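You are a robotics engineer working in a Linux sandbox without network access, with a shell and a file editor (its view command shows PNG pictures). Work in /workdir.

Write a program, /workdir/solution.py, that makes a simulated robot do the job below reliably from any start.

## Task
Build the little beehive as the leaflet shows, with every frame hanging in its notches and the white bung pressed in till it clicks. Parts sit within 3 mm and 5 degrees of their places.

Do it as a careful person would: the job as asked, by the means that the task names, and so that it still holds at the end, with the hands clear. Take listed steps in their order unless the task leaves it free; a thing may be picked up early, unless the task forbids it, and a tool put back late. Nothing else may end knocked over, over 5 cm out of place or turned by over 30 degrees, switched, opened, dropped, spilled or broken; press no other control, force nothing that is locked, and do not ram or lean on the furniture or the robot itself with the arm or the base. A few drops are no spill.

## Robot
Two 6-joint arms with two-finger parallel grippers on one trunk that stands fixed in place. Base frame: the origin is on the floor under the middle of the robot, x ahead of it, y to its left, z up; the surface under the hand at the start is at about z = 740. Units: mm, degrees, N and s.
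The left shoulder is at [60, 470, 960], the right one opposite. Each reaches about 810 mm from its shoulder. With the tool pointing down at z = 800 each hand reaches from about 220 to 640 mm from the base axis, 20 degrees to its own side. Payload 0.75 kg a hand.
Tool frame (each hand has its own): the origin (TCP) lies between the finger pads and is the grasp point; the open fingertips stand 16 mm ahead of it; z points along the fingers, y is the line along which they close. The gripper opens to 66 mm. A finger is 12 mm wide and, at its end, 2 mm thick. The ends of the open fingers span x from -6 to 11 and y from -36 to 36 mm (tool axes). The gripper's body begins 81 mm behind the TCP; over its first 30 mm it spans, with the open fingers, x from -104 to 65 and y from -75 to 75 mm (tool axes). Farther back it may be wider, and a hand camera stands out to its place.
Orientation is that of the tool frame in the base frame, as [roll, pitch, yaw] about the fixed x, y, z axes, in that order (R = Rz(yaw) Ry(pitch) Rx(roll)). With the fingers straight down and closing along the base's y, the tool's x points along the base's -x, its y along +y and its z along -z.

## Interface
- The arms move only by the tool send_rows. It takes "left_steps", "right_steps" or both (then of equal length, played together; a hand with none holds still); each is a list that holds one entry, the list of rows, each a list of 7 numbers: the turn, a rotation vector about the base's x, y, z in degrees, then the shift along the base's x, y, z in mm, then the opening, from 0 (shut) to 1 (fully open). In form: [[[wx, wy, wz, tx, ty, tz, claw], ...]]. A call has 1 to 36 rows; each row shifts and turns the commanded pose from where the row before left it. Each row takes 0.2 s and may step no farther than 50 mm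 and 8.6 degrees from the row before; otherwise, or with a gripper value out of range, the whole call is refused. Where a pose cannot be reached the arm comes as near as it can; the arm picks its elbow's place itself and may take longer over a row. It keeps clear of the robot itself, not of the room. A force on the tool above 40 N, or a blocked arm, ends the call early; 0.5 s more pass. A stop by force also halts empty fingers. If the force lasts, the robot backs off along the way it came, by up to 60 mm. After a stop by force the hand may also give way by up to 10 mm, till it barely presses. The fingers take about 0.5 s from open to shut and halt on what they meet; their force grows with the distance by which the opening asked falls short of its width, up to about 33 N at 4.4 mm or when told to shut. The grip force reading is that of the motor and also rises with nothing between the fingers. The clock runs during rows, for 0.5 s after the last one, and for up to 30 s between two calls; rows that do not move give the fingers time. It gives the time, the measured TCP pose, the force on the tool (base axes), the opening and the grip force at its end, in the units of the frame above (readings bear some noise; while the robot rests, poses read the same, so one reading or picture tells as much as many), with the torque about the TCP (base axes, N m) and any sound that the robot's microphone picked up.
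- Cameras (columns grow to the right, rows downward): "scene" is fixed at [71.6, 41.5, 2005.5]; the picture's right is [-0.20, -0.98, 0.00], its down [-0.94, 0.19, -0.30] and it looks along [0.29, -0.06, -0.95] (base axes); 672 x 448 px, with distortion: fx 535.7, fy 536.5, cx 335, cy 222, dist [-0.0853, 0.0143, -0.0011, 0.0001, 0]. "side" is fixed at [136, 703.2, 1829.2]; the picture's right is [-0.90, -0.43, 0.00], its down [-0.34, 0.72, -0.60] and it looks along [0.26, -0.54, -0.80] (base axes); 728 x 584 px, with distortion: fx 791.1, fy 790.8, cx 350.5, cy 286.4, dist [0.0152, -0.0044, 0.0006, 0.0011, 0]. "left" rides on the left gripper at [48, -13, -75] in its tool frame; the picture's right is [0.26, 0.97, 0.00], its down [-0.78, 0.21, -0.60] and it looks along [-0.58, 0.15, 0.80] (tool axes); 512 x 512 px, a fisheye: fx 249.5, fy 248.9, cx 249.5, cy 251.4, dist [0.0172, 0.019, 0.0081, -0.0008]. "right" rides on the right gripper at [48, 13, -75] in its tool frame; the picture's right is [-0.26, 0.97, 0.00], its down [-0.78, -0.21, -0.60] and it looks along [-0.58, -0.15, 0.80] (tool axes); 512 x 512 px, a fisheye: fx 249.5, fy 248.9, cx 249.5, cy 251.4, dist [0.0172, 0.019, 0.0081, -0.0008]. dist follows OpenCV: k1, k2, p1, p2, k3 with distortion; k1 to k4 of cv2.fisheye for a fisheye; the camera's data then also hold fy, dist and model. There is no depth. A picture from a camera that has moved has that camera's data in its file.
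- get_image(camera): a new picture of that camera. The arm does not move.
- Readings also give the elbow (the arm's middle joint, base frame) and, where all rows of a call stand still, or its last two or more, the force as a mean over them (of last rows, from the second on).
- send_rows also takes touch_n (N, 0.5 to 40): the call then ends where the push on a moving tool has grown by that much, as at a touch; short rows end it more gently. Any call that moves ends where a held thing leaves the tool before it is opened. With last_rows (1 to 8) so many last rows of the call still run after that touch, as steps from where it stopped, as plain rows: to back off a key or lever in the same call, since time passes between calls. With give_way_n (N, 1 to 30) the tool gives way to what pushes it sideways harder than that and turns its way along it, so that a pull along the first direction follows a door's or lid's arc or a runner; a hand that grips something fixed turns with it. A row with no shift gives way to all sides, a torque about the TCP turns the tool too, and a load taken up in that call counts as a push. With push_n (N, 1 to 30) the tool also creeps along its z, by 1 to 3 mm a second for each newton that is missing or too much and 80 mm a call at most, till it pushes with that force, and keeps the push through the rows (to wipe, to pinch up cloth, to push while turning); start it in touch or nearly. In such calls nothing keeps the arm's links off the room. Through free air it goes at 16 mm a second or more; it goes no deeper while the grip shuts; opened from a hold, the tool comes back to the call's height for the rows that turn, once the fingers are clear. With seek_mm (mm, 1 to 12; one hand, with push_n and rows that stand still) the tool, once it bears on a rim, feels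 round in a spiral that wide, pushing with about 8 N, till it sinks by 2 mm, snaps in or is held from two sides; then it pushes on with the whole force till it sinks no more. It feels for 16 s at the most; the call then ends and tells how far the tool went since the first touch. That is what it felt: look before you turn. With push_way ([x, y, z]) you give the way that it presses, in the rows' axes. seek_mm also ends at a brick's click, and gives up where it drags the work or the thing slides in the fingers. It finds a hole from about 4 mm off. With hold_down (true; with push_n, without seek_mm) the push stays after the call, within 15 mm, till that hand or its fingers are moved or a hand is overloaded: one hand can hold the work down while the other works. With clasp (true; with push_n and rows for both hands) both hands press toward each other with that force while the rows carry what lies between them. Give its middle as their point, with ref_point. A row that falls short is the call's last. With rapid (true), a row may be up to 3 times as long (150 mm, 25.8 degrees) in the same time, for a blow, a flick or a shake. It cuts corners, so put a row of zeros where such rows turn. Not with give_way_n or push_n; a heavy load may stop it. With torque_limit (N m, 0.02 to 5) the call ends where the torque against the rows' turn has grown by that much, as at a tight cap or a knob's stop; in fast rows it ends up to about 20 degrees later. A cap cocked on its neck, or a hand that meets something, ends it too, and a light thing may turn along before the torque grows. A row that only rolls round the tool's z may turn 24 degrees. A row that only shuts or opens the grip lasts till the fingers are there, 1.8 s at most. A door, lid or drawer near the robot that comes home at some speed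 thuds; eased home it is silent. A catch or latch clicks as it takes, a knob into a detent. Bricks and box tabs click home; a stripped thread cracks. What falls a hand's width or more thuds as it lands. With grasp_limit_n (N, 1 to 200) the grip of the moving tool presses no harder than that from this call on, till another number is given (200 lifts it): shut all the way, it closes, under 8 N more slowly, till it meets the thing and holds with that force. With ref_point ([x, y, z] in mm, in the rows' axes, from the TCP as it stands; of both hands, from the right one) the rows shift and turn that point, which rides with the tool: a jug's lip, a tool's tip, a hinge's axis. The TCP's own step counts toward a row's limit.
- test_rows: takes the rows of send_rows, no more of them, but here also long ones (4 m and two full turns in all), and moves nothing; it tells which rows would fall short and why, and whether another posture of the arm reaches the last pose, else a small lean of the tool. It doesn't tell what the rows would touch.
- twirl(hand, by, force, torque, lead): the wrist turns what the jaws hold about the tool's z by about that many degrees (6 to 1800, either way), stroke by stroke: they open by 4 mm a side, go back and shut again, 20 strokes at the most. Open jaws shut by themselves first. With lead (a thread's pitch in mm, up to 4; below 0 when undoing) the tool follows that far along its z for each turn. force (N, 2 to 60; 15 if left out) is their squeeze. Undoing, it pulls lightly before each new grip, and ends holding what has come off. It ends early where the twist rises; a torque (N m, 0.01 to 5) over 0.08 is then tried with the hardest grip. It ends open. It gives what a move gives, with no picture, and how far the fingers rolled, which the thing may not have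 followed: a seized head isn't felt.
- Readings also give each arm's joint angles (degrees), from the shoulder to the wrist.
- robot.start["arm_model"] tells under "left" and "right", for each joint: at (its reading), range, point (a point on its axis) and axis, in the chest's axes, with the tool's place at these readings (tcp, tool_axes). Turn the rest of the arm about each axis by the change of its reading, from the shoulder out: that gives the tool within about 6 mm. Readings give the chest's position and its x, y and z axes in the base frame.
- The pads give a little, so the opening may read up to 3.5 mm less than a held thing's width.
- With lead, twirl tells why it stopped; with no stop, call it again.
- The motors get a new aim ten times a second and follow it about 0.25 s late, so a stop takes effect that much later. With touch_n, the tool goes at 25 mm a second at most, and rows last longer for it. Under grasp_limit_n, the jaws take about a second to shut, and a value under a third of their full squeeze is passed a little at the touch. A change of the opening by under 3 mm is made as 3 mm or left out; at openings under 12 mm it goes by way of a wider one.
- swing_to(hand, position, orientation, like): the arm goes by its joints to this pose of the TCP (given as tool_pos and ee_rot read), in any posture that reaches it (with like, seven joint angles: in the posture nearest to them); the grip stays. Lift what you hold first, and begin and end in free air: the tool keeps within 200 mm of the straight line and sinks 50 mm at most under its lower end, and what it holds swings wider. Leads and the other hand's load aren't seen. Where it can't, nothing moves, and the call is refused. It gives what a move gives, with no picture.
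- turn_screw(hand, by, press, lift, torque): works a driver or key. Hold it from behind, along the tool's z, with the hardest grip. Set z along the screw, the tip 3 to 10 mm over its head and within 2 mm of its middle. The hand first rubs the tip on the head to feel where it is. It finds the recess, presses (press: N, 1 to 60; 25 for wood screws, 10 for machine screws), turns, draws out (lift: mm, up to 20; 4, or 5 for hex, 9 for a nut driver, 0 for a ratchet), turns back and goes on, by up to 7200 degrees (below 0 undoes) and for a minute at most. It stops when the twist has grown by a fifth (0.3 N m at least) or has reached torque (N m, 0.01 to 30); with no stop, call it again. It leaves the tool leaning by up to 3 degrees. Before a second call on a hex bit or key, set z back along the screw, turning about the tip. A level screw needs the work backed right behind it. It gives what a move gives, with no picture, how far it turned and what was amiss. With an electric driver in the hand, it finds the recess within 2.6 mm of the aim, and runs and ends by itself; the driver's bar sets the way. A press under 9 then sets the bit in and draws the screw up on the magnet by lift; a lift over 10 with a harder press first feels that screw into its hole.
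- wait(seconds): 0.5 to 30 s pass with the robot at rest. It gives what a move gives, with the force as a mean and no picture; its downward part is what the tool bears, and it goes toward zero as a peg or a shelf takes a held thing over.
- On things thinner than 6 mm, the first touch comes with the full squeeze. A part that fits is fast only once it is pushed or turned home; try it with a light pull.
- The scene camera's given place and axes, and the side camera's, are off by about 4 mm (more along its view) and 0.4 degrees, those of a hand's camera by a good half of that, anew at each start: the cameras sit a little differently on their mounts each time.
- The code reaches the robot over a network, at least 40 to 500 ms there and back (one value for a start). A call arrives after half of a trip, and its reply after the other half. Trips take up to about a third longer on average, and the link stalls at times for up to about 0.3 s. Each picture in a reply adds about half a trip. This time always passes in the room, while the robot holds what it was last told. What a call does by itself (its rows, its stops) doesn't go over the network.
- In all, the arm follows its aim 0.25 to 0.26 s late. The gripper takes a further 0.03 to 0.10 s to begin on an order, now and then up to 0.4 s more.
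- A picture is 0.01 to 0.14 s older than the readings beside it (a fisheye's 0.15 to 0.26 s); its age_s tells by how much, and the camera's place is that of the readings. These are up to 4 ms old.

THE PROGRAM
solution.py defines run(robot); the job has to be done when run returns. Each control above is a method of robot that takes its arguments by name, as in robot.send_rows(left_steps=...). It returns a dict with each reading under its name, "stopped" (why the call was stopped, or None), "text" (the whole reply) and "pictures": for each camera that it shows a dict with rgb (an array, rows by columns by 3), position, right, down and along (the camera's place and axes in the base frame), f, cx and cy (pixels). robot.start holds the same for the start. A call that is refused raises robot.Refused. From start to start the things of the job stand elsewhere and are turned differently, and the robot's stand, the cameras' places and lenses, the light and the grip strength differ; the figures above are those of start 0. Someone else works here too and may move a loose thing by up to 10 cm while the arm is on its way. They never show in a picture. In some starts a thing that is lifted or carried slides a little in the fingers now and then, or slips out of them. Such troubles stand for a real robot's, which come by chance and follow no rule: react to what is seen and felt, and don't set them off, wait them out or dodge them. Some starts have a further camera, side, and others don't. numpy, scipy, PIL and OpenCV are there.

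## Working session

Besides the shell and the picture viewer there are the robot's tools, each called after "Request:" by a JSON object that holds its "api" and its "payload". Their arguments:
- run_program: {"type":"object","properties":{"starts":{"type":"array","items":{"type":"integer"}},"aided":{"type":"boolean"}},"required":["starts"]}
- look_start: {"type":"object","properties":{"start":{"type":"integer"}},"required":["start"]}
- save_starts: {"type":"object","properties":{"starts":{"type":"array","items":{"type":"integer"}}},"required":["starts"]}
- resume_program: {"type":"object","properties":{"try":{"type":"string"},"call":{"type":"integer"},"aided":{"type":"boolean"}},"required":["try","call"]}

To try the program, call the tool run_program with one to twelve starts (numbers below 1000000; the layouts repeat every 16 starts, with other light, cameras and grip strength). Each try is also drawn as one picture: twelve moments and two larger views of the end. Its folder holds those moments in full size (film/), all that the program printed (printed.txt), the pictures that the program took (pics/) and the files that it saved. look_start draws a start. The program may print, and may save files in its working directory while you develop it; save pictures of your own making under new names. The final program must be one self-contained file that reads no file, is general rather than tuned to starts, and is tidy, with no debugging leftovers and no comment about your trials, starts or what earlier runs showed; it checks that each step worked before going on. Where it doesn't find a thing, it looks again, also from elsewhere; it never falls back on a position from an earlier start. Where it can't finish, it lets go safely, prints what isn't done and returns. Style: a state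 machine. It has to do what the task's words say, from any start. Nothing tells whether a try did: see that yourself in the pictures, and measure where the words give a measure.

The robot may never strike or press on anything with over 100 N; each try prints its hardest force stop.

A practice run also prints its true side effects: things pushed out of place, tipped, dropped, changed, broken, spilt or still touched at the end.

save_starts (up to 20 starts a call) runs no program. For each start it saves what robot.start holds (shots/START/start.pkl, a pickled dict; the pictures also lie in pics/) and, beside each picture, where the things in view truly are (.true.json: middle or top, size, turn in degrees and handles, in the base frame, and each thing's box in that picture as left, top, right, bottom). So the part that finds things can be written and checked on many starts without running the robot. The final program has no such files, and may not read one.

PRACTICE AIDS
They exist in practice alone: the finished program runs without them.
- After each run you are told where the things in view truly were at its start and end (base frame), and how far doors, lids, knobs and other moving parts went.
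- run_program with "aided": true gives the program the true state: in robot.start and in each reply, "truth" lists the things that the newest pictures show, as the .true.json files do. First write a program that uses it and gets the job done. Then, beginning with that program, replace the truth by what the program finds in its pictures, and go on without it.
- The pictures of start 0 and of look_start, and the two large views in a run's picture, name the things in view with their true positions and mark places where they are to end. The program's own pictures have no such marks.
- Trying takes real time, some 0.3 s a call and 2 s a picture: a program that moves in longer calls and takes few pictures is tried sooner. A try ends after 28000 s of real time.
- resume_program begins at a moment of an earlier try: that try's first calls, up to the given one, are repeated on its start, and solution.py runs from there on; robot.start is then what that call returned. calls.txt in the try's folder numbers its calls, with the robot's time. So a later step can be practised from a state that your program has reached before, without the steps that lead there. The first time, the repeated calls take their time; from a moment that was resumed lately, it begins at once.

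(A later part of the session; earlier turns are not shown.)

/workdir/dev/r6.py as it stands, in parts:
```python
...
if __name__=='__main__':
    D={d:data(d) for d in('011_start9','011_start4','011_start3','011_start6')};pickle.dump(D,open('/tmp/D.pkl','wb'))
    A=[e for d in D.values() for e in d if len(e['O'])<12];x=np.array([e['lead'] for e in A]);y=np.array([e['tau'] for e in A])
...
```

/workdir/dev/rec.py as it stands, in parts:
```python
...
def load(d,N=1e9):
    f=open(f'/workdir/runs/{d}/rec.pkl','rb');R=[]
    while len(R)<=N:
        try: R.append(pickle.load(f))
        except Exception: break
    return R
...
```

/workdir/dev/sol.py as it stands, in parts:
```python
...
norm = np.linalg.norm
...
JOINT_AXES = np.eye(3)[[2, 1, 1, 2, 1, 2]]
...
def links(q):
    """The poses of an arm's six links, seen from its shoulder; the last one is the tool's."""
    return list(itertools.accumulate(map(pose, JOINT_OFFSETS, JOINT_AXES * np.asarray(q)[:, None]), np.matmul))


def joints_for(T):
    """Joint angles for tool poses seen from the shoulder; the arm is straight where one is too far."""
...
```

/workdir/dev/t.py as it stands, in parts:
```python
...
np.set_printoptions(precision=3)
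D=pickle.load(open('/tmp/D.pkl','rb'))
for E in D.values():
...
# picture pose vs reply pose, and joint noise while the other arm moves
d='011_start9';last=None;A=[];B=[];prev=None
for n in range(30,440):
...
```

```bash
cd /workdir/dev; export OMP_NUM_THREADS=1 OPENBLAS_NUM_THREADS=1; cat > r7.py <<'E'
from sn import *
np.set_printoptions(precision=3)
D=pickle.load(open('/tmp/D.pkl','rb'));E=[e for e in D['011_start9']]+D['011_start4']
G=np.array(list(itertools.product((30,60,100,200,350,1000),(3,10,20,35,50,100),(.1,.3,.5,1,2),(.1,.29,.57,1.1),(1,3,12))))
W=np.c_[np.ones((len(G),3)),np.repeat(G[:,:1],3,1)];U,inv=np.unique(G[:,:2],axis=0,return_inverse=True);WU=np.c_[np.ones((len(U),3)),np.repeat(U[:,:1],3,1)]
def jac(q):
    L=links(q);return np.array([np.r_[np.cross(l[:3,:3]@a,(L[-1]-l)[:3,3]),l[:3,:3]@a] for l,a in zip(L,JOINT_AXES)]).T
aim=np.tile(joints_for(E[0]['O'][0]),(len(G),1));R=[];R0=[]
for e in E:
    O=joints_for(e['O']);O=np.vstack([np.linspace(a,b,3)[1:] for a,b in zip(O,O[1:])])
    if len(O)>24: O=O[-14:];aim[:]=O[0]
    if abs(aim-O[0]).max()>30: aim[:]=O[0]
    for o in O:
        J=jac(o);Jw=J*WU[:,:,None];H=Jw.transpose(0,2,1)@Jw;K=np.linalg.solve(H+U[:,1,None,None]**2*np.eye(6),H)[inv]
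        for it in range(12):
            c=np.radians(o-aim)@J.T;act=np.flatnonzero(((norm(c[:,:3],axis=1)>G[:,2])|(np.degrees(norm(c[:,3:],axis=1))>G[:,3]))&(it<G[:,4]))
            if not len(act): break
            aim[act]+=(K[act]@(o-aim[act])[:,:,None])[:,:,0]
    q=np.delete(e['ja'],2)*(-1,1,1,-1,1,-1);R.append(aim-q);R0.append(O[-1]-q)
f=lambda R:np.mean(abs(np.diff(R,axis=0)),0)
s=f(np.array(R));print(f(np.array(R0)))
for i in np.argsort(s[:,3:].sum(1))[:8]: print(G[i],s[i])
E
time python3 r7.py
```

```text
[0.140 0.262 0.215 0.166 0.199 0.191]
[100.000 100.000   0.100   0.290  12.000] [0.134 0.319 0.210 0.147 0.181 0.169]
[100.000 100.000   0.100   1.100  12.000] [0.134 0.319 0.210 0.147 0.180 0.170]
[100.000 100.000   0.100   0.570  12.000] [0.134 0.319 0.210 0.147 0.180 0.170]
[30.000 50.000  0.100  0.100 12.000] [0.136 0.305 0.211 0.149 0.175 0.173]
[30.000 50.000  0.300  0.100 12.000] [0.135 0.305 0.211 0.149 0.175 0.173]
[ 60.000 100.000   0.100   0.100  12.000] [0.136 0.306 0.211 0.149 0.175 0.173]
[ 60.000 100.000   0.300   0.100  12.000] [0.135 0.307 0.213 0.149 0.175 0.173]
[30.000 50.000  0.500  0.100 12.000] [0.136 0.305 0.212 0.149 0.175 0.173]
real	0m21.327s
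user	0m20.762s
sys	0m0.539s
```

```bash
cd /workdir && wc -l src/*.py && cat src/a_*.py src/b_*.py src/c_*.py
```

```text
    84 src/a_base.py
   188 src/b_kit.py
   147 src/c_belief.py
   283 src/d_sight.py
   136 src/e_find.py
   218 src/f_arm.py
   145 src/g_grips.py
   162 src/h_plan.py
   230 src/i_bench.py
   142 src/j_hands.py
   275 src/k_job.py
  2010 total
"""Builds the little beehive with two arms, in the order of its leaflet.

Pictures are matched against box models of the kit. One Kalman filter holds where every part is and how far the
arms and cameras are from their readings. The hive is slid over the table to where an arm can reach the next seat,
each part is steered into its seat by sight, and it is checked there before the next one is taken.
Units: mm, degrees, N.
"""
import collections
import functools
import itertools

import cv2
import numpy as np
from scipy import linalg, ndimage, sparse
from scipy.sparse import csgraph
from scipy.spatial.transform import Rotation

norm = np.linalg.norm


# ---------------------------------------------------------------------------------------------------- geometry

def pose(shift=(0, 0, 0), turn=(0, 0, 0)):
    """The 4 x 4 pose with this position and this rotation vector."""
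    T = np.eye(4)
    T[:3, :3] = cv2.Rodrigues(np.radians(np.array(turn, float)))[0]
    T[:3, 3] = shift
    return T


def at(x=0, y=0, z=0, yaw=0):
    return pose((x, y, z), (0, 0, yaw))


def turned(x=0, y=0, z=0):
    return pose(turn=(x, y, z))


def inverse(T):
    back = np.eye(4)
    back[:3, :3] = T[:3, :3].T
    back[:3, 3] = -T[:3, 3] @ T[:3, :3]
    return back


def apply(T, points):
    return np.asarray(points, float) @ T[:3, :3].T + T[:3, 3]


def turn_of(T):
    return np.degrees(Rotation.from_matrix(T[:3, :3]).as_rotvec())


def yaw_of(T):
    return np.degrees(np.arctan2(T[1, 0], T[0, 0]))


def wrap(angle):
    return (angle + 180) % 360 - 180


def unit(v):
    return v / (norm(v, axis=-1, keepdims=True) + 1e-12)


def between(A, B, part):
    """The pose that lies this part of the way from A to B."""
    step = inverse(A) @ B
    return A @ pose(part * step[:3, 3], part * turn_of(step))


def apart(A, B):
    """Distance and angle between two poses."""
    step = inverse(A) @ B
    return norm(step[:3, 3]), norm(turn_of(step))


def adjoint(T):
    """Takes a small shift and turn in the axes of T to the same motion in the outer axes."""
    x, y, z = np.radians(T[:3, 3])
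    A = np.zeros((6, 6))
    A[:3, :3] = A[3:, 3:] = T[:3, :3]
    A[:3, 3:] = np.array([[0, -z, y], [z, 0, -x], [-y, x, 0]]) @ T[:3, :3]
    return A


# ---------------------------------------------------------------------------------------------------- the kit

TABLE_Z = 740.0

# Colours from shade to full light, in a picture that is balanced on the table's middle colour.
PALETTE = {
    'table': ((140, 108, 75), (200, 165, 120), (222, 193, 150)),
    'pine': ((160, 127, 90), (213, 182, 137), (230, 203, 160)),
    'lime': ((130, 100, 65), (223, 194, 152), (255, 235, 200)),
    'cedar': ((77, 44, 25), (154, 102, 67), (210, 158, 118)),
    'walnut': ((26, 14, 9), (95, 64, 45), (160, 118, 92)),
    'wax': ((35, 22, 4), (100, 72, 22), (212, 177, 69)),
    'yellow': ((120, 85, 18), (222, 190, 67), (252, 228, 102)),
    'orange': ((35, 8, 3), (177, 88, 31), (248, 165, 85)),
    'red': ((86, 19, 11), (184, 58, 49), (225, 110, 103)),
    'green': ((25, 40, 14), (55, 105, 52), (105, 178, 110)),
    'bottle': ((30, 48, 31), (46, 72, 50), (72, 104, 78)),
    'blue': ((36, 60, 90), (61, 104, 152), (112, 166, 220)),
    'white': ((120, 113, 100), (197, 191, 179), (270, 272, 265)),
    'zinc': ((140, 143, 150), (190, 196, 203), (221, 228, 236)),
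    'steel': ((70, 50, 15), (150, 118, 40), (200, 190, 170)),
    'robot': ((10, 10, 10), (40, 40, 40), (80, 80, 82)),
}
MATERIALS = list(PALETTE)
BACKGROUND = len(MATERIALS)

FRAME_NOTCHES = (24, -10, -44, -78)
EXCLUDER_NOTCH, HOLE_X = 48, 76
FLOOR_TOP, WALL_TOP, POST_TOP = 12, 112, 138


def box(material, x, y, z, mirror='', round_=False):
    """A box (or upright cylinder) and its mirror images. Each span is (from, to) or a half width."""
    boxes = [np.array([(-v, v) if np.isscalar(v) else sorted(v) for v in (x, y, z)], float)]
    for axis in map('xy'.index, mirror):
        boxes += [np.where(np.arange(3)[:, None] == axis, -b[:, ::-1], b) for b in boxes]
    return [(MATERIALS.index(material) if material else BACKGROUND, b, round_) for b in boxes]


def side_wall():
    notches = [(x, 9.9) for x in FRAME_NOTCHES] + [(EXCLUDER_NOTCH, 4.9)]
    ends = sorted([-100.4, 100.4] + [x + side * half for x, half in notches for side in (-1, 1)])
    return [box('white', 100.4, 5, (0, 92))] + [box('white', ends[i:i + 2], 5, (92, 100)) for i in range(0, 12, 2)]


def wall_rack():
    def rails(x, y, mirror=''):
        return [box('walnut', x, (y + side * 5.8, y + side * 11.9), (8, 19.6), mirror) for side in (-1, 1)]
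    return [box('walnut', 124, 74.3, (0, 8)), *rails(124, 0), *rails(124, 52),
            *rails((16, 31), -52, 'x'), *rails((105, 120), -52, 'x')]


POST = (FLOOR_TOP, POST_TOP)
MODELS = {
    'floor': [box('pine', (-158.8, 118.7), 73.7, (0, FLOOR_TOP)),
              box('cedar', (95.3, 118.7), (67.6, 73.7), POST, 'xy'),
              box('cedar', (112.6, 118.7), (50.3, 67.6), POST, 'xy'),
              box('cedar', (101.4, 112.6), (56.4, 67.6), POST, 'xy'),
              box('cedar', (95.3, 101.4), (50.3, 56.4), POST, 'xy'),
              box('pine', (54.7, 58.6), 40, (FLOOR_TOP, FLOOR_TOP + 5)),
              box('yellow', (-157, -123.3), 50, (FLOOR_TOP, FLOOR_TOP + 0.3))],
    'side wall': side_wall(),
    'end wall': [box('blue', 56, 5, (0, 100))],
    'entrance wall': [box('yellow', 56, 5, (14, 100)), box('yellow', (15, 56), 5, (0, 14), 'x'),
                      box('steel', (20.7, 24.5), (-10.5, -5), (0, 36), 'x'),
                      box('steel', (15.7, 24.5), (-12.5, -10.5), (0, 36), 'x')],
    'gate': [box('red', 19.8, 2, (0, 52)), box('red', 12, (-21, -2), (40.2, 51.5)), box('robot', 5.5, (-2.05, 0), (0, 8))],
    'feeder': [box('orange', (14.2, 16.8), 54, (0, 84), 'x'), box('orange', 14.2, (51.4, 54), (0, 84), 'y'),
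               box('orange', 14.2, 6.2, (68, 84)), box('orange', 14.2, 51.4, (0, 3))],
    'excluder': [box('green', 4, 67, (-8, 0)), box('green', 1.2, 54.7, (-98, -8))],
    'frame': [box('lime', 9.1, 67, (-8, 0)), box('lime', 7.7, (46, 52.6), (-85, -8), 'y'),
              box('lime', 4.7, 46, (-85, -78.5)), box('wax', 1.5, 46, (-78.5, -8))],
    'crown board': [box('walnut', 112, 49, (0, 5.8)), box('walnut', 94, (49, 67), (0, 5.8), 'y'),
                    box('lime', 29.8, 7.9, (5.8, 21.6)), box(None, (65, 87), 11, (5, 5.85), round_=True)],
    'bung': [box('white', 15, 15, (8, 19.6), round_=True), box('white', 10, 10, (0, 8), round_=True)],
    'roof': [box('bottle', (121, 127.4), 82.5, (0, 26), 'x'), box('bottle', 121, (76, 82.5), (0, 26), 'y'),
             box('zinc', 127.4, 82.5, (26, 37)), box('cedar', 44, 8.4, (37, 55))],
    'rack': wall_rack(),
    'cradle': [box('walnut', 114.5, 66.7, (0, 7.5)), box('walnut', 114.5, (57.3, 66.7), (86.2, 102), 'y'),
               box('walnut', (100, 114.5), (57.3, 66.7), (7.5, 86.2), 'xy')],
    'block': [box('walnut', 57.4, 30, (0, 2.5)), box('walnut', (2.5, 57.4), 30, (2.5, 18)),
              box('walnut', (-57.4, 2.5), (2.6, 11.6), (2.5, 25.8), 'y')],
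    'leaflet': [box('white', (0, 298), 209, (-2, 0))],
    'table': [box('table', (100, 1200), 1200, (TABLE_Z - 100, TABLE_Z))],
}


class Shape:
    """A union of boxes and upright cylinders, with sample points on its edges and faces."""
    EDGE_STEP = 2.5

    def __init__(self, groups):
        materials, spans, rounds = zip(*itertools.chain(*groups))
        self.material, self.round = np.array(materials), np.array(rounds)
        self.low, self.high = np.array(spans).transpose(2, 0, 1)
        self.middle, self.half = (self.low + self.high) / 2, (self.high - self.low) / 2
        self.bounds = np.array([self.low.min(0), self.high.max(0)])
        self.corners = np.array(list(itertools.product(*self.bounds.T)))
        self.edge, self.tangent = self.sample_edges()
        self.rank = np.arange(len(self.edge)) * 0.618034 % 1

    def sample_edges(self):
        points, tangents = [], []
        for middle, half, is_round in zip(self.middle, self.half, self.round):
            if is_round:
                a = np.linspace(0, 2 * np.pi, 36, endpoint=False)
                for end in (-1, 1):
                    points.append(middle + half * np.c_[np.cos(a), np.sin(a), np.full(36, end)])
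                    tangents.append(np.c_[-np.sin(a), np.cos(a), np.zeros(36)])
                continue
            for axis, u, v in itertools.product(range(3), (-1, 1), (-1, 1)):
                n = round(2 * half[axis] / self.EDGE_STEP)
                line = np.c_[np.linspace(-1, 1, 2 * n + 1)[1::2], np.full(n, u), np.full(n, v)]
                points.append(middle + half * np.roll(line, axis, 1))
                tangents.append(np.tile(np.eye(3)[axis], (n, 1)))
        points, tangents = np.vstack(points), np.vstack(tangents)
        u = np.cross(tangents, np.where(abs(tangents[:, 2:]) > 0.5, [1, 0, 0], [0, 0, 1]))
        v = np.cross(tangents, u)
        around = [self.material_at(points + 0.2 * (i * u + j * v)) for i, j in ((1, 1), (1, -1), (-1, -1), (-1, 1))]
        a, b, c, d = around
        real = ~((a == b) & (c == d) | (a == d) & (b == c)) & (np.min(around, 0) < 0)
        return points[real], tangents[real]

    def distances(self, points):
        """Signed distance of each point from each solid."""
        out = abs(points[:, None] - self.middle)
        out[:, self.round, 0] = norm(out[:, self.round, :2], axis=2)
        out[:, self.round, 1] = 0
        out -= self.half
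        return norm(np.maximum(out, 0), axis=2) + np.minimum(out.max(2), 0)

    def material_at(self, points):
        inside = self.distances(points)[:, ::-1] < 0
        return np.where(inside.any(1), self.material[::-1][inside.argmax(1)], -1)

    def cast(self, origin, rays):
        """The rays that pass the bounds: their indices, depths, and the materials and face axes that they hit."""
        def slabs(scale, low, high):
            near, far = 0, np.inf
            for axis in range(3):
                a, b = low[:, axis, None] * scale[axis], high[:, axis, None] * scale[axis]
                near, far = np.maximum(near, np.minimum(a, b)), np.minimum(far, np.maximum(a, b))
            return near, far

        scale = np.ascontiguousarray(1 / (rays.T + 1e-12), np.float32)
        low, high = np.float32(self.low - origin), np.float32(self.high - origin)
        index = np.flatnonzero(np.less(*slabs(scale, low.min(0)[None], high.max(0)[None])))
        scale = scale.take(index, 1)
        near, far = slabs(scale, low, high)
        for i in np.flatnonzero(self.round):
            flat, off = rays[index, :2], (origin - self.middle[i])[:2]
            a, b = (flat * flat).sum(1) + 1e-12, flat @ off
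            root = np.sqrt(np.maximum(b * b - a * (off @ off - self.half[i, 0] ** 2), 0))
            near[i], far[i] = np.maximum(near[i], (-b - root) / a), np.minimum(far[i], (root - b) / a)
        near[near >= far] = np.inf
        solid = near.argmin(0)
        face = np.minimum(low[solid] * scale.T, high[solid] * scale.T).argmax(1)
        return index, near.min(0), self.material[solid], face


@functools.lru_cache(None)
def shape_of(kind):
    return Shape(MODELS[kind])


def cast(rays, placed):
    """Depth, body number, material and face that rays from the origin hit among (shape, pose) pairs."""
    depth = np.full(len(rays), np.inf)
    body, material, face = (np.full(len(rays), v) for v in (-1, BACKGROUND, -1))
    for number, (shape, T) in enumerate(placed):
        index, d, m, f = shape.cast(inverse(T)[:3, 3], rays @ T[:3, :3])
        nearer = d < depth[index]
        index = index[nearer]
        depth[index], body[index], material[index], face[index] = d[nearer], number, m[nearer], f[nearer]
    return depth, body, material, face


def clearance(points, placed, limit=30.0):
    """The least distance, up to the limit, of points from (shape, pose) pairs; below zero inside one."""
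    for shape, T in placed:
        local = (points - T[:3, 3]) @ T[:3, :3]
        reach = max(limit, 0)
        local = local[((local > shape.bounds[0] - reach) & (local < shape.bounds[1] + reach)).all(1)]
        if len(local):
            limit = min(limit, shape.distances(local).min())
    return limit


# ---------------------------------------------------------------------------------------------------- kinematics

SHOULDER = {'left': (60, 470, 960), 'right': (60, -470, 960)}
UPPER_ARM, FOREARM, HAND = np.hypot(60, 300), 300.0, 199.8
ELBOW_SET = np.degrees(np.arctan2(60, 300))
JOINT_OFFSETS = ((0, 0, 0), (0, 0, 0), (60, 0, 300), (0, 0, FOREARM), (0, 0, 0), (0, 0, HAND))
JOINT_AXES = np.eye(3)[[2, 1, 1, 2, 1, 2]]
CAMERA_MOUNT = {'left': at(47.8, -13.4, -75.5, -104.83) @ turned(x=36.63) @ turned(z=180),
                'right': at(48.1, 12.6, -75.05, -75.17) @ turned(x=36.63) @ turned(z=180)}


def links(q):
    """The poses of an arm's six links, seen from its shoulder; the last one is the tool's."""
    return list(itertools.accumulate(map(pose, JOINT_OFFSETS, JOINT_AXES * np.asarray(q)[:, None]), np.matmul))


def joints_for(T):
    """Joint angles for tool poses seen from the shoulder; the arm is straight where one is too far."""
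    x, y, z = np.moveaxis(T[..., :3, 3] - HAND * T[..., :3, 2], -1, 0)
    bend = np.arccos(np.clip((x * x + y * y + z * z - UPPER_ARM ** 2 - FOREARM ** 2) / (2 * UPPER_ARM * FOREARM), -1, 1))
    slope = np.arctan2(np.hypot(x, y), z) - np.arctan2(FOREARM * np.sin(bend), UPPER_ARM + FOREARM * np.cos(bend))
    waist = np.arctan2(y, x)
    c, s = np.cos(waist)[..., None], np.sin(waist)[..., None]
    outward, across, up = c * T[..., 0, :] + s * T[..., 1, :], c * T[..., 1, :] - s * T[..., 0, :], T[..., 2, :]
    c, s = np.cos(slope + bend)[..., None], np.sin(slope + bend)[..., None]
    under, ahead = c * outward - s * up, s * outward + c * up
    q = (waist, slope, bend, np.arctan2(across[..., 2], under[..., 2]), np.arccos(np.clip(ahead[..., 2], -1, 1)),
         np.arctan2(ahead[..., 1], -ahead[..., 0]))
    return np.degrees(np.stack(q, -1)) + (0, -ELBOW_SET, ELBOW_SET, 0, 0, 0)


def strain(q):
    """How awkward postures are: 0 if easy, 1 at the edge of what the arm can be trusted with."""
    easy = np.array([(-100, -60, 60, -130, 35, -135), (100, 60, 135, 130, 108, 135)])
    edge = np.array([(-130, -85, 28, -166, 14, -166), (130, 68, 155, 166, 122, 166)])
    return np.maximum(np.maximum((q - easy[0]) / (edge[0] - easy[0]), (q - easy[1]) / (edge[1] - easy[1])).max(-1), 0)


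# ---------------------------------------------------------------------------------------------------- belief

class Belief:
    """A Kalman filter over small corrections, six numbers each, to a tree of frames."""

    def __init__(self):
        self.frames = []
        self.covariance = np.zeros((0, 0))

    def add(self, frame):
        self.frames.append(frame)
        self.covariance = np.pad(self.covariance, (0, 6))
        return slice(len(self.covariance) - 6, len(self.covariance))

    def correct(self, change):
        for frame in self.frames:
            frame.correct(change[frame.slot])

    def save(self):
        return self.covariance.copy(), [dict(vars(frame)) for frame in self.frames]

    def restore(self, saved):
        self.covariance = saved[0].copy()
        for frame, values in zip(self.frames, saved[1]):
            frame.__dict__ = dict(values)


class Frame:
    """A frame whose pose in its parent (or in the room) is known only so well."""

    def __init__(self, belief, parent, local, spread):
        self.belief, self.slot = belief, belief.add(self)
        self.put(parent, local, spread)

    @property
    def pose(self):
        return self.parent.pose @ self.local if self.parent else self.local

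    def own_motion(self):
        return adjoint(self.pose)

    def motion(self):
        """How the frame moves with each of the filter's numbers."""
        J = self.parent.motion() if self.parent else np.zeros((6, len(self.belief.covariance)))
        J[:, self.slot] += self.own_motion()
        return J

    def correct(self, change):
        self.local = self.local @ pose(change[:3], change[3:])

    def put(self, parent, local, spread):
        """Forgets where the frame was and places it anew."""
        self.parent, self.local = parent, local
        self.belief.covariance[self.slot] = self.belief.covariance[:, self.slot] = 0
        self.loosen(spread)

    def loosen(self, spread, axes=np.eye(4)):
        """Allows that the frame has moved by about so much, along and round axes that are given in its own."""
        modes = adjoint(axes) * spread
        self.belief.covariance[self.slot, self.slot] += modes @ modes.T

    def hand_to(self, parent):
        """Lets the frame ride with another parent from where it is now."""
        T, P = self.pose, self.belief.covariance
        rows = adjoint(inverse(T)) @ (self.motion() - (parent.motion() if parent else 0))
        P[self.slot] = rows @ P
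        P[:, self.slot] = P @ rows.T
        self.parent, self.local = parent, inverse(parent.pose) @ T if parent else T

    def rides_on(self, frame):
        return self is frame or self.parent is not None and self.parent.rides_on(frame)


class Joints(Frame):
    """The end of an arm; its six numbers are what the joints' readings are off by."""

    def __init__(self, belief, shoulder):
        self.reading, self.error = np.zeros(6), np.zeros(6)
        super().__init__(belief, shoulder, np.eye(4), (1, 1, 1, 3, 3, 4))

    def read(self, q):
        self.reading, self.local = q, links(q + self.error)[-1]

    def own_motion(self):
        chain = links(self.reading + self.error)
        return np.array([adjoint(self.parent.pose @ T)[:, 3:] @ axis for T, axis in zip(chain, JOINT_AXES)]).T

    def correct(self, change):
        self.error = self.error + change
        self.read(self.reading)


class Body(Frame):
    """A thing of the kit. Of its edge samples, the last picture should have shown so many, and this part did match."""

    def __init__(self, belief, kind, parent=None, local=None, spread=(0,) * 6):
        super().__init__(belief, parent, at(z=TABLE_Z) if local is None else local, spread)
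        self.kind, self.shape = kind, shape_of(kind)
        self.found, self.shown, self.match = False, 0, 0

    @property
    def root(self):
        return self.parent.root if isinstance(self.parent, Body) else self


def placed(bodies, T=np.eye(4)):
    return [(body.shape, T @ body.pose) for body in bodies]
```

```bash
cd /workdir && cat src/f_*.py src/g_*.py
```

```text
# ---------------------------------------------------------------------------------------------------- arms

class Setback(Exception):
    """A step did not work as meant."""


class Lost(Setback):
    """A thing that the job needs can't be found or taken."""


FULL_OPENING = 66.0
FINGERTIP = np.array([3.4, 0, 15.7])
PAD = pose(FINGERTIP - (0, 0, 8))
# Cuts through a finger: z, x from, x to, how far the inner face stands back, how far the outer one stands out.
FINGER_CUTS = np.array([(-73, -23, 22, 5, 29), (-51, -29, 28, 4, 26), (-34, -22, 19, 3, 23), (-16, -15, 15, 2, 16.5),
                        (0, -8, 11, 1, 8.5), (15.8, -2, 9, 0, 2)])
MODELS['hand'] = [box('robot', (-40, 24), 78, (-104, -73)), box('robot', (-40, 24), 45, (-230, -104)),
                  box('robot', (-116, -40), 23, (-138, -96)), box('robot', (24, 64), 24, (-92, -72)),
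                  box('robot', 26, 32, (-73, -34)), box('robot', 16, 22, (-34, -8)), box('robot', (-6, 10), 12, (-8, 16))]


@functools.lru_cache(None)
def skin(kind, step=9):
    """Points all over a model, to test it against others."""
    shape, points = shape_of(kind), []
    for middle, half, is_round in zip(shape.middle, shape.half, shape.round):
        grid = np.array(list(itertools.product(*(np.linspace(-1, 1, int(2 * h / step) + 2) for h in half))))
        grid = grid[abs(grid).max(1) == 1]
        if is_round:
            grid[:, :2] /= np.maximum(norm(grid[:, :2], axis=1, keepdims=True), 1)
        points.append(middle + half * grid)
    return np.vstack(points)


@functools.lru_cache(None)
def hand_skin(opening):
    """Points all over the gripper at this opening, in the tool's axes."""
    body = skin('hand', 16)
    points = list(body[body[:, 2] < -70])
    for z in np.r_[np.linspace(15.8, -10, 9), np.linspace(-16, -70, 9)]:
        low, high, inner, outer = (np.interp(z, FINGER_CUTS[:, 0], column) for column in FINGER_CUTS.T[1:])
        across = [(x, outer) for x in np.linspace(low, high, int((high - low) / 6) + 2)]
        across += itertools.product((low, high), np.linspace(inner, outer, int((outer - inner) / 6) + 2)[:-1])
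        points += [(x, side * (opening / 2 + y), z) for x, y in across for side in (-1, 1)]
    return np.array(points)


def tool_pose(tip, yaw, tilt):
    """The tool with its fingertips here, pointing down and tilted toward the yaw, its camera underneath."""
    return at(*tip, yaw) @ turned(y=180 - tilt) @ pose(-FINGERTIP)


class Arm:
    """One arm. It is steered by joint angles, with the lead that each joint's friction asks for."""
    WOBBLE = np.array([0.25, 0.25, 0.25, 0.08, 0.08, 0.08])
    STICKY = np.array([0, 1, 1, 0, 0, 0])

    def __init__(self, robot, belief, side):
        self.robot, self.side = robot, side
        self.shoulder = Frame(belief, None, pose(SHOULDER[side]), (6, 3, 2, 0.4, 0.4, 0.01))
        self.joints = Joints(belief, self.shoulder)
        self.tool = Frame(belief, self.joints, np.eye(4), self.WOBBLE)
        self.camera = Camera(belief, self.tool, CAMERA_MOUNT[side], (2.5, 2.5, 2.5, 0.25, 0.25, 0.25))
        self.opening, self.load = FULL_OPENING, None
        self.parked = np.array([20 if side == 'left' else -20, -15, 100, 0, 75, 0])
        self.command, self.command_known = None, False
        self.learnt, self.drift, self.urge = np.zeros((2, 6)), np.zeros(6), np.zeros(6)
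        self.clicks = 0
        self.note(robot.start)

    def note(self, reply):
        turn = Rotation.from_euler('xyz', reply[self.side + '_ee_rot'], degrees=True).as_rotvec(degrees=True)
        self.read(pose(reply[self.side + '_tool_pos'], turn))
        self.width, self.force = reply[self.side + '_gripper_width'], np.array(reply[self.side + '_contact_force'])
        self.clicks += 'click' in reply.get('text', '')
        return reply

    def read(self, T):
        q = joints_for(inverse(pose(SHOULDER[self.side])) @ T)
        kept = np.exp(-abs(q - self.joints.reading).max() / 4)
        P, slot = self.tool.belief.covariance, self.tool.slot
        P[slot] *= kept
        P[:, slot] *= kept
        self.tool.local = between(np.eye(4), self.tool.local, kept)
        self.tool.loosen(self.WOBBLE * np.sqrt(1 - kept ** 2))
        self.joints.read(q)

    def as_read(self, q):
        return pose(SHOULDER[self.side]) @ links(q)[-1]

    def pose_at(self, q):
        return self.shoulder.pose @ links(q + self.joints.error)[-1] @ self.tool.local

    def posture(self, T):
        """The readings at which the tool truly has these poses."""
        return joints_for(inverse(self.shoulder.pose) @ T @ inverse(self.tool.local)) - self.joints.error

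    def leads(self, q):
        """How far the command must lie from the reading to turn each joint down (row 0) or up (row 1)."""
        elbow = UPPER_ARM * np.sin(np.radians(q[1] + ELBOW_SET))
        weight = 2.9 * elbow + 1.7 * FOREARM * np.sin(np.radians(q[1] + q[2]))
        return self.learnt + self.drift + np.array([(-0.14, -0.4 - 0.002 * weight, -0.85, -0.07, -0.18, -0.07),
                                                    (0.14, -0.1, 0, 0.07, 0.18, 0.07)])

    def swing(self, q):
        """Goes to a posture by the robot's own planner, which also sets the command afresh."""
        T = self.as_read(q)
        angles = Rotation.from_matrix(T[:3, :3]).as_euler('xyz', degrees=True)
        mirror = -1 if self.side == 'left' else 1
        like = np.insert(q * (mirror, 1, 1, mirror, 1, mirror), 2, 0)
        self.note(self.robot.swing_to(hand=self.side, position=T[:3, 3].tolist(), orientation=angles.tolist(),
                                      like=like.tolist()))
        self.command, self.command_known, self.urge = T, True, np.zeros(6)

    def send(self, rows):
        rows = [[*map(float, row), self.opening / FULL_OPENING] for row in rows]
        for first in range(0, len(rows), 36):
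            reply = self.note(self.robot.send_rows(**{self.side + '_steps': [rows[first:first + 36]]}))
            trouble = reply['stopped'] or next((key for key in reply if 'out of reach' in key), None)
            if trouble:
                self.command, self.command_known, self.urge = self.as_read(self.joints.reading), False, np.zeros(6)
                raise Setback(f'the {self.side} arm stopped: {trouble}')

    def rows_to(self, order, step=45):
        T = self.as_read(np.maximum(order + self.urge, (-180, -180, 23, -180, -180, -180)))
        turn, shift = turn_of(T @ inverse(self.command)), (T - self.command)[:3, 3]
        count = int(max(norm(shift) / step, norm(turn) / 8.4)) + 1
        self.command = T
        return [np.r_[turn, shift] / count] * count

    def follow(self, postures, urge=None):
        """Passes through postures and comes to rest softly. In touch with something, each joint is urged on
        by so many degrees; in free air the joints' friction is learnt on the way."""
        start = here = self.joints.reading
        order = joints_for(inverse(pose(SHOULDER[self.side])) @ self.command) - self.urge
        self.urge = np.zeros(6) if urge is None else urge
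        self.drift = self.drift * np.exp(-abs(postures[-1] - start).max() / 15)
        before, last = [start, *postures][-2:]
        way, rows = np.zeros(6, int), []
        for q in (*postures[:-1], 0.7 * last + 0.3 * before, last):
            moves = abs(q - here) > 0.01
            way, here = np.where(moves, np.sign(q - here), way), np.where(moves, q, here)
            lead = np.where(way < 0, *self.leads(q))
            if not rows:
                rows = self.rows_to(np.where(moves, start + lead, order))      # takes up the slack first
            order = np.where(moves, q + lead, order)
            rows += self.rows_to(order)
        hold = order + self.STICKY * abs(way) * 0.6 * (self.leads(last).mean(0) - lead)
        self.send(rows + [np.zeros(6)] * 2 + self.rows_to(order if self.urge.any() else hold))
        surprise = np.clip(order - self.joints.reading - lead, -0.8, 0.8) * abs(way)
        if urge is None:
            self.learnt += 0.12 * surprise * np.array([way < 0, way > 0])
            self.drift += 0.5 * surprise

    def relax(self):
        """Stays where it is and presses on nothing."""
        self.urge = np.zeros(6)
        self.send(self.rows_to(self.joints.reading + self.leads(self.joints.reading).mean(0), 15))

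    def line(self, *poses, start=None, spacing=15):
        """Postures along straight lines through true tool poses."""
        path = []
        for A, B in zip((self.tool.pose if start is None else start, *poses), poses):
            distance, angle = apart(A, B)
            path += [between(A, B, part) for part in np.linspace(0, 1, int((distance + 3 * angle) / spacing) + 2)[1:]]
        return self.posture(np.array(path))

    def within_reach(self, T):
        """The pose, drawn level toward the shoulder if it is too far."""
        wrist = apply(T, (0, 0, -HAND)) - self.shoulder.pose[:3, 3]
        excess = norm(wrist[:2]) - np.sqrt(max(597 ** 2 - wrist[2] ** 2, 0))
        return at(*-max(excess, 0) * unit(wrist[:2])) @ T

    def crossings(self, A, B):
        """Two ways from pose A to pose B: one that keeps a load upright, and one straight through the joints."""
        first, last = self.posture(A), self.posture(B)
        change = abs(last - first)
        parts = np.linspace(0, 1, int(max(norm(change[:3] / (4.2, 4.2, 6.5)), norm(change[3:]) / 8)) + 2)
        straight = first + parts[:, None] * (last - first)
        headings = [wrap(yaw_of(T @ turned(z=90)) - 90 - q[0]) + q[0] for T, q in ((A, first), (B, last))]
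        upright = []
        for part, q in zip(parts, straight):
            T = turned(z=np.interp(part, (0, 1), headings)) @ between(turned(z=-headings[0]) @ A, turned(z=-headings[1]) @ B, part)
            T[:3, 3] = apply(self.pose_at(q), (0, 0, -HAND)) + HAND * T[:3, 2]
            upright.append(T)
        return self.posture(np.array(upright)), straight

    def step_to(self, frame, goal):
        """The posture that brings a pose riding with the tool near its goal, sparing the joints that stick most."""
        tolerance = np.array([0.4, 0.4, 1.0, 0.6, 0.6, 0.25])
        miss, options = inverse(frame) @ goal, []
        miss = np.r_[miss[:3, 3], turn_of(miss)] / tolerance
        for shoulder, elbow in itertools.product((0, 1), repeat=2):
            J = adjoint(inverse(frame)) @ self.joints.own_motion() / tolerance[:, None] * (1, shoulder, elbow, 1, 1, 1)
            step = np.linalg.solve(J.T @ J + 0.1 * np.eye(6), J.T @ miss)
            options.append((norm(miss - J @ step) ** 2 + 1.5 * shoulder + 0.8 * elbow, step))
        return self.joints.reading + min(options, key=lambda option: option[0])[1]

    def guide(self, local, goal, free=True, insist=False, within=0.6):
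        """Moves an upright frame that rides with the tool straight to a goal. Insisting adds to the last push."""
        for attempt in range(4 if free else 1):
            frame = self.tool.pose @ local
            (distance, angle), miss = apart(frame, goal), (goal - frame)[:3, 3]
            if attempt and norm(miss / (within, within, 2.5)) < 1 and angle < 1:
                return
            path = self.line(goal @ inverse(local), spacing=8) if distance + 3 * angle > 8 else [self.step_to(frame, goal)]
            if strain(np.array(path)).max() > 1.18:
                raise Setback(f'the {self.side} arm is at the end of its reach')
            self.follow(path, None if free else self.urge + insist * (path[-1] - self.joints.reading))

    def rise(self, height):
        self.follow(self.line(self.within_reach(at(z=height) @ self.tool.pose), spacing=10))

    def open_to(self, opening):
        self.opening = float(np.clip(opening, 0, FULL_OPENING))
        self.send([np.zeros(6)] * 3)


# ---------------------------------------------------------------------------------------------------- seats and grips

Station = collections.namedtuple('Station', 'height within along lean free', defaults=(0, 0, False))


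class Seat:
    """A part's place: the poses that count, the stations on the way down to it, how far the part may slide
    home by itself, and the kind of part whose play moves the place."""

    def __init__(self, kind, place, yaws, approach, slide=0, guide=None):
        self.kind, self.poses = kind, [place @ turned(z=yaw) for yaw in yaws]
        self.approach, self.above, self.slide, self.guide = approach, approach[0].height, slide, guide

    def stations(self, place, slide, side=1):
        """The stations down to where the part is let go, with its poses; a leaning part leads with one side's corner."""
        first, side = self.poses[0], side if self.approach[0].lean else 1
        return [(s, first @ at(side * s.along, 0, s.height) @ turned(y=side * s.lean) @ inverse(first) @ place)
                for s in [s for s in self.approach if s.height > slide + 4] + [Station(slide, 2.5)]]

    def hive(self):
        """What stands before this part goes in."""
        return [(shape_of('floor'), np.eye(4))] + [(shape_of(s.kind), s.poses[0]) for s in LEAFLET[:LEAFLET.index(self)]]


def in_air(height, within, along=0, lean=0):
    return Station(height, within, along, lean, True)


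def corner_first(lean):
    """One corner enters its groove, is moved to the groove's back, and the other corner follows."""
    return [in_air(140, 1.0, -2.5, lean), in_air(127.5, 1.8, -2, lean), in_air(125.5, 1.0, 0.6, lean),
            Station(112, 2.5, 0.5, 0.6 * lean), Station(88, 2.5), Station(45, 2.5)]


EITHER = (0, 180)
LEAFLET = [
    Seat('side wall', at(0, 62, FLOOR_TOP), [0], corner_first(3.5), slide=40),
    Seat('side wall', at(0, -62, FLOOR_TOP), [0], corner_first(3.5), slide=40),
    Seat('end wall', at(107, 0, FLOOR_TOP, -90), EITHER, corner_first(5.5), slide=40),
    Seat('entrance wall', at(-107, 0, FLOOR_TOP, -90), [0], corner_first(5.5), slide=40),
    Seat('gate', at(-114.7, 0, FLOOR_TOP, -90), [0], [in_air(112, 1.0), in_air(75, 1.5), in_air(41, 0.7), Station(28, 2.5)],
         slide=12, guide='entrance wall'),
    Seat('feeder', at(77, 0, FLOOR_TOP), EITHER, [in_air(140, 2, -5), in_air(106, 1.2, -5), in_air(70, 2, -2), in_air(11, 0.8)],
         slide=3),
    Seat('excluder', at(EXCLUDER_NOTCH, 0, WALL_TOP), EITHER, [in_air(106, 1.0), in_air(70, 1.8), in_air(13, 0.7)],
         slide=4, guide='side wall'),
    *(Seat('frame', at(x, 0, WALL_TOP), EITHER, [in_air(98, 1.8), in_air(50, 2.5), in_air(13, 0.7)], slide=4, guide='side wall')
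      for x in FRAME_NOTCHES),
    Seat('crown board', at(z=WALL_TOP), [0], [in_air(45, 2), in_air(31, 0.9), Station(17, 2.5)]),
    Seat('bung', at(HOLE_X, 0, WALL_TOP - 2), range(0, 360, 30), [in_air(40, 2), in_air(13, 0.6)], guide='crown board'),
    Seat('roof', at(z=WALL_TOP), EITHER, [in_air(48, 2.5), in_air(32, 1.3), Station(17, 3)]),
]

# Ridges to take a thing by: middle of the top, yaw, width, places along it, depth of the tips, depth per cos(tilt).
HANDLES = {
    'side wall': [((0, 0, 100), 0, 10, range(-75, 76, 15), 20, 12)],
    'end wall': [((0, 0, 100), 0, 10, range(-40, 41, 10), 12, 12)],
    'entrance wall': [((0, 0, 100), 0, 10, range(-40, 41, 10), 12, 12)],
    'gate': [((0, -9, 51.5), 90, 24, [0], 10, 3)],
    'feeder': [((0, 0, 84), 0, 12.4, (-5, 0, 5), 10, 3), ((15.5, 0, 84), 90, 2.6, (-20, 20), 12, 3),
               ((-15.5, 0, 84), 90, 2.6, (-20, 20), 12, 3)],
    'excluder': [((0, 0, 0), 90, 8, range(-40, 41, 10), 9, 4)],
    'frame': [((0, 0, 0), 90, 18, range(-40, 41, 10), 8, 3)],
    'crown board': [((0, 0, 21.6), 0, 16, range(-20, 21, 10), 13, 0)],
    'bung': [((0, 0, 19.6), yaw, 30, [0], 9.5, 0) for yaw in range(0, 180, 30)],
    'roof': [((0, 0, 55), 0, 17, range(-20, 21, 5), 15.5, 0)],
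    'floor': [((x, y, POST_TOP), yaw, 23.4, (-10, 0, 10), 20, 3) for x in (-107, 107) for y in (-62, 62) for yaw in (0, 90)],
}
WEIGHT = {'side wall': 1.0, 'end wall': 0.55, 'entrance wall': 0.55, 'feeder': 0.6, 'crown board': 1.0, 'roof': 3.0}
TILTS = (-20, 0, 10, 20, 30, 40, 50, 60, 68)
HOVER = 55


class Grip:
    """Where the tool is in a thing's axes while it holds the thing."""

    def __init__(self, tool, width, cost):
        self.tool, self.width, self.cost = tool, width, cost

    def room(self, T, obstacles, gap):
        """The gripper's clearance, opened by this gap, while the thing is at T."""
        return clearance(apply(T @ self.tool, hand_skin(round(min(self.width + gap, FULL_OPENING)))), obstacles, 8)


@functools.lru_cache(None)
def grips_of(kind):
    grips = []
    for top, yaw, width, places, depth, more in HANDLES[kind]:
        for side, place, tilt in itertools.product((0, 180), places, TILTS):
            sin, cos = np.sin(np.radians(tilt)), np.cos(np.radians(tilt))
            tool = at(*top, yaw + side) @ tool_pose((place, 0, 5.5 * abs(sin) - depth - more * cos), 0, tilt)
            lever = 0 if kind == 'floor' else norm((tool @ PAD)[:2, 3]) * WEIGHT.get(kind, 0.4)
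            grip = Grip(tool, width, (lever / 50) ** 2 + ((tilt - 15) / 55) ** 2)
            if grip.room(np.eye(4), [(shape_of(kind), np.eye(4))], 5) > 1:
                grips.append(grip)
    return grips


@functools.lru_cache(None)
def ways_into(seat):
    """(grip, the part's pose in the hive, the height at which the fingers let go, cost) for all that fit."""
    ways = []
    for grip, T in itertools.product(grips_of(seat.kind), seat.poses):
        for slide in np.unique(np.linspace(0, seat.slide, 5 if seat.slide > 10 else 2)):
            room = grip.room(at(z=slide) @ T, seat.hive, 4)
            if room > 1:
                ways.append((grip, T, slide, grip.cost + 0.4 * slide / max(seat.slide, 1) + max(0, 4 - room) / 6))
                break
    return ways


def effort(q):
    """The cost of working in these postures."""
    awkward = strain(q)
    return np.where(awkward < 1, 2 * awkward ** 4, np.inf)


def picks_of(arm, part, obstacles):
    """The cost, and the part's lean, for each grip by which an arm can take a part from where it is.
    A wall that is too far away can be tipped toward the arm in its rack."""
    grips, picks = grips_of(part.kind), {}
    tools = np.array([grip.tool for grip in grips])
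    in_rack = part.root.kind == 'rack'
    lift = 25 if in_rack or part.root.kind in ('block', part.kind) else 100
    for lean in (0, -7, 7, -13, 13) if in_rack else (0,):
        T = part.pose @ turned(x=lean)
        costs = np.maximum(*(effort(arm.posture(T @ at(z=z) @ tools)) for z in (0, lift))) / 2 + (lean / 8) ** 2
        for grip, cost in zip(grips, costs):
            if (cost < picks.get(grip, [np.inf])[0] and grip.room(T, obstacles, 12 + 3.5 * abs(lean)) > 1.5
                    and grip.room(at(z=HOVER) @ T, obstacles, FULL_OPENING) > 6):
                picks[grip] = cost, lean
    return picks


def hooks_of(kind):
    """Grips that are rolled toward either finger: too skew to lift a thing, but good to draw it over the table."""
    hooks = []
    for grip, roll in itertools.product(grips_of(kind), (-30, -20, -10, 0, 10, 20, 30)):
        rise = (grip.width / 2 + 7) * abs(np.sin(np.radians(roll)))
        tool = at(z=rise) @ grip.tool @ pose(FINGERTIP, (roll, 0, 0)) @ pose(-FINGERTIP)
        hooks.append(Grip(tool, grip.width + abs(roll) / 4, grip.cost + (roll / 20) ** 2))
    return hooks
```

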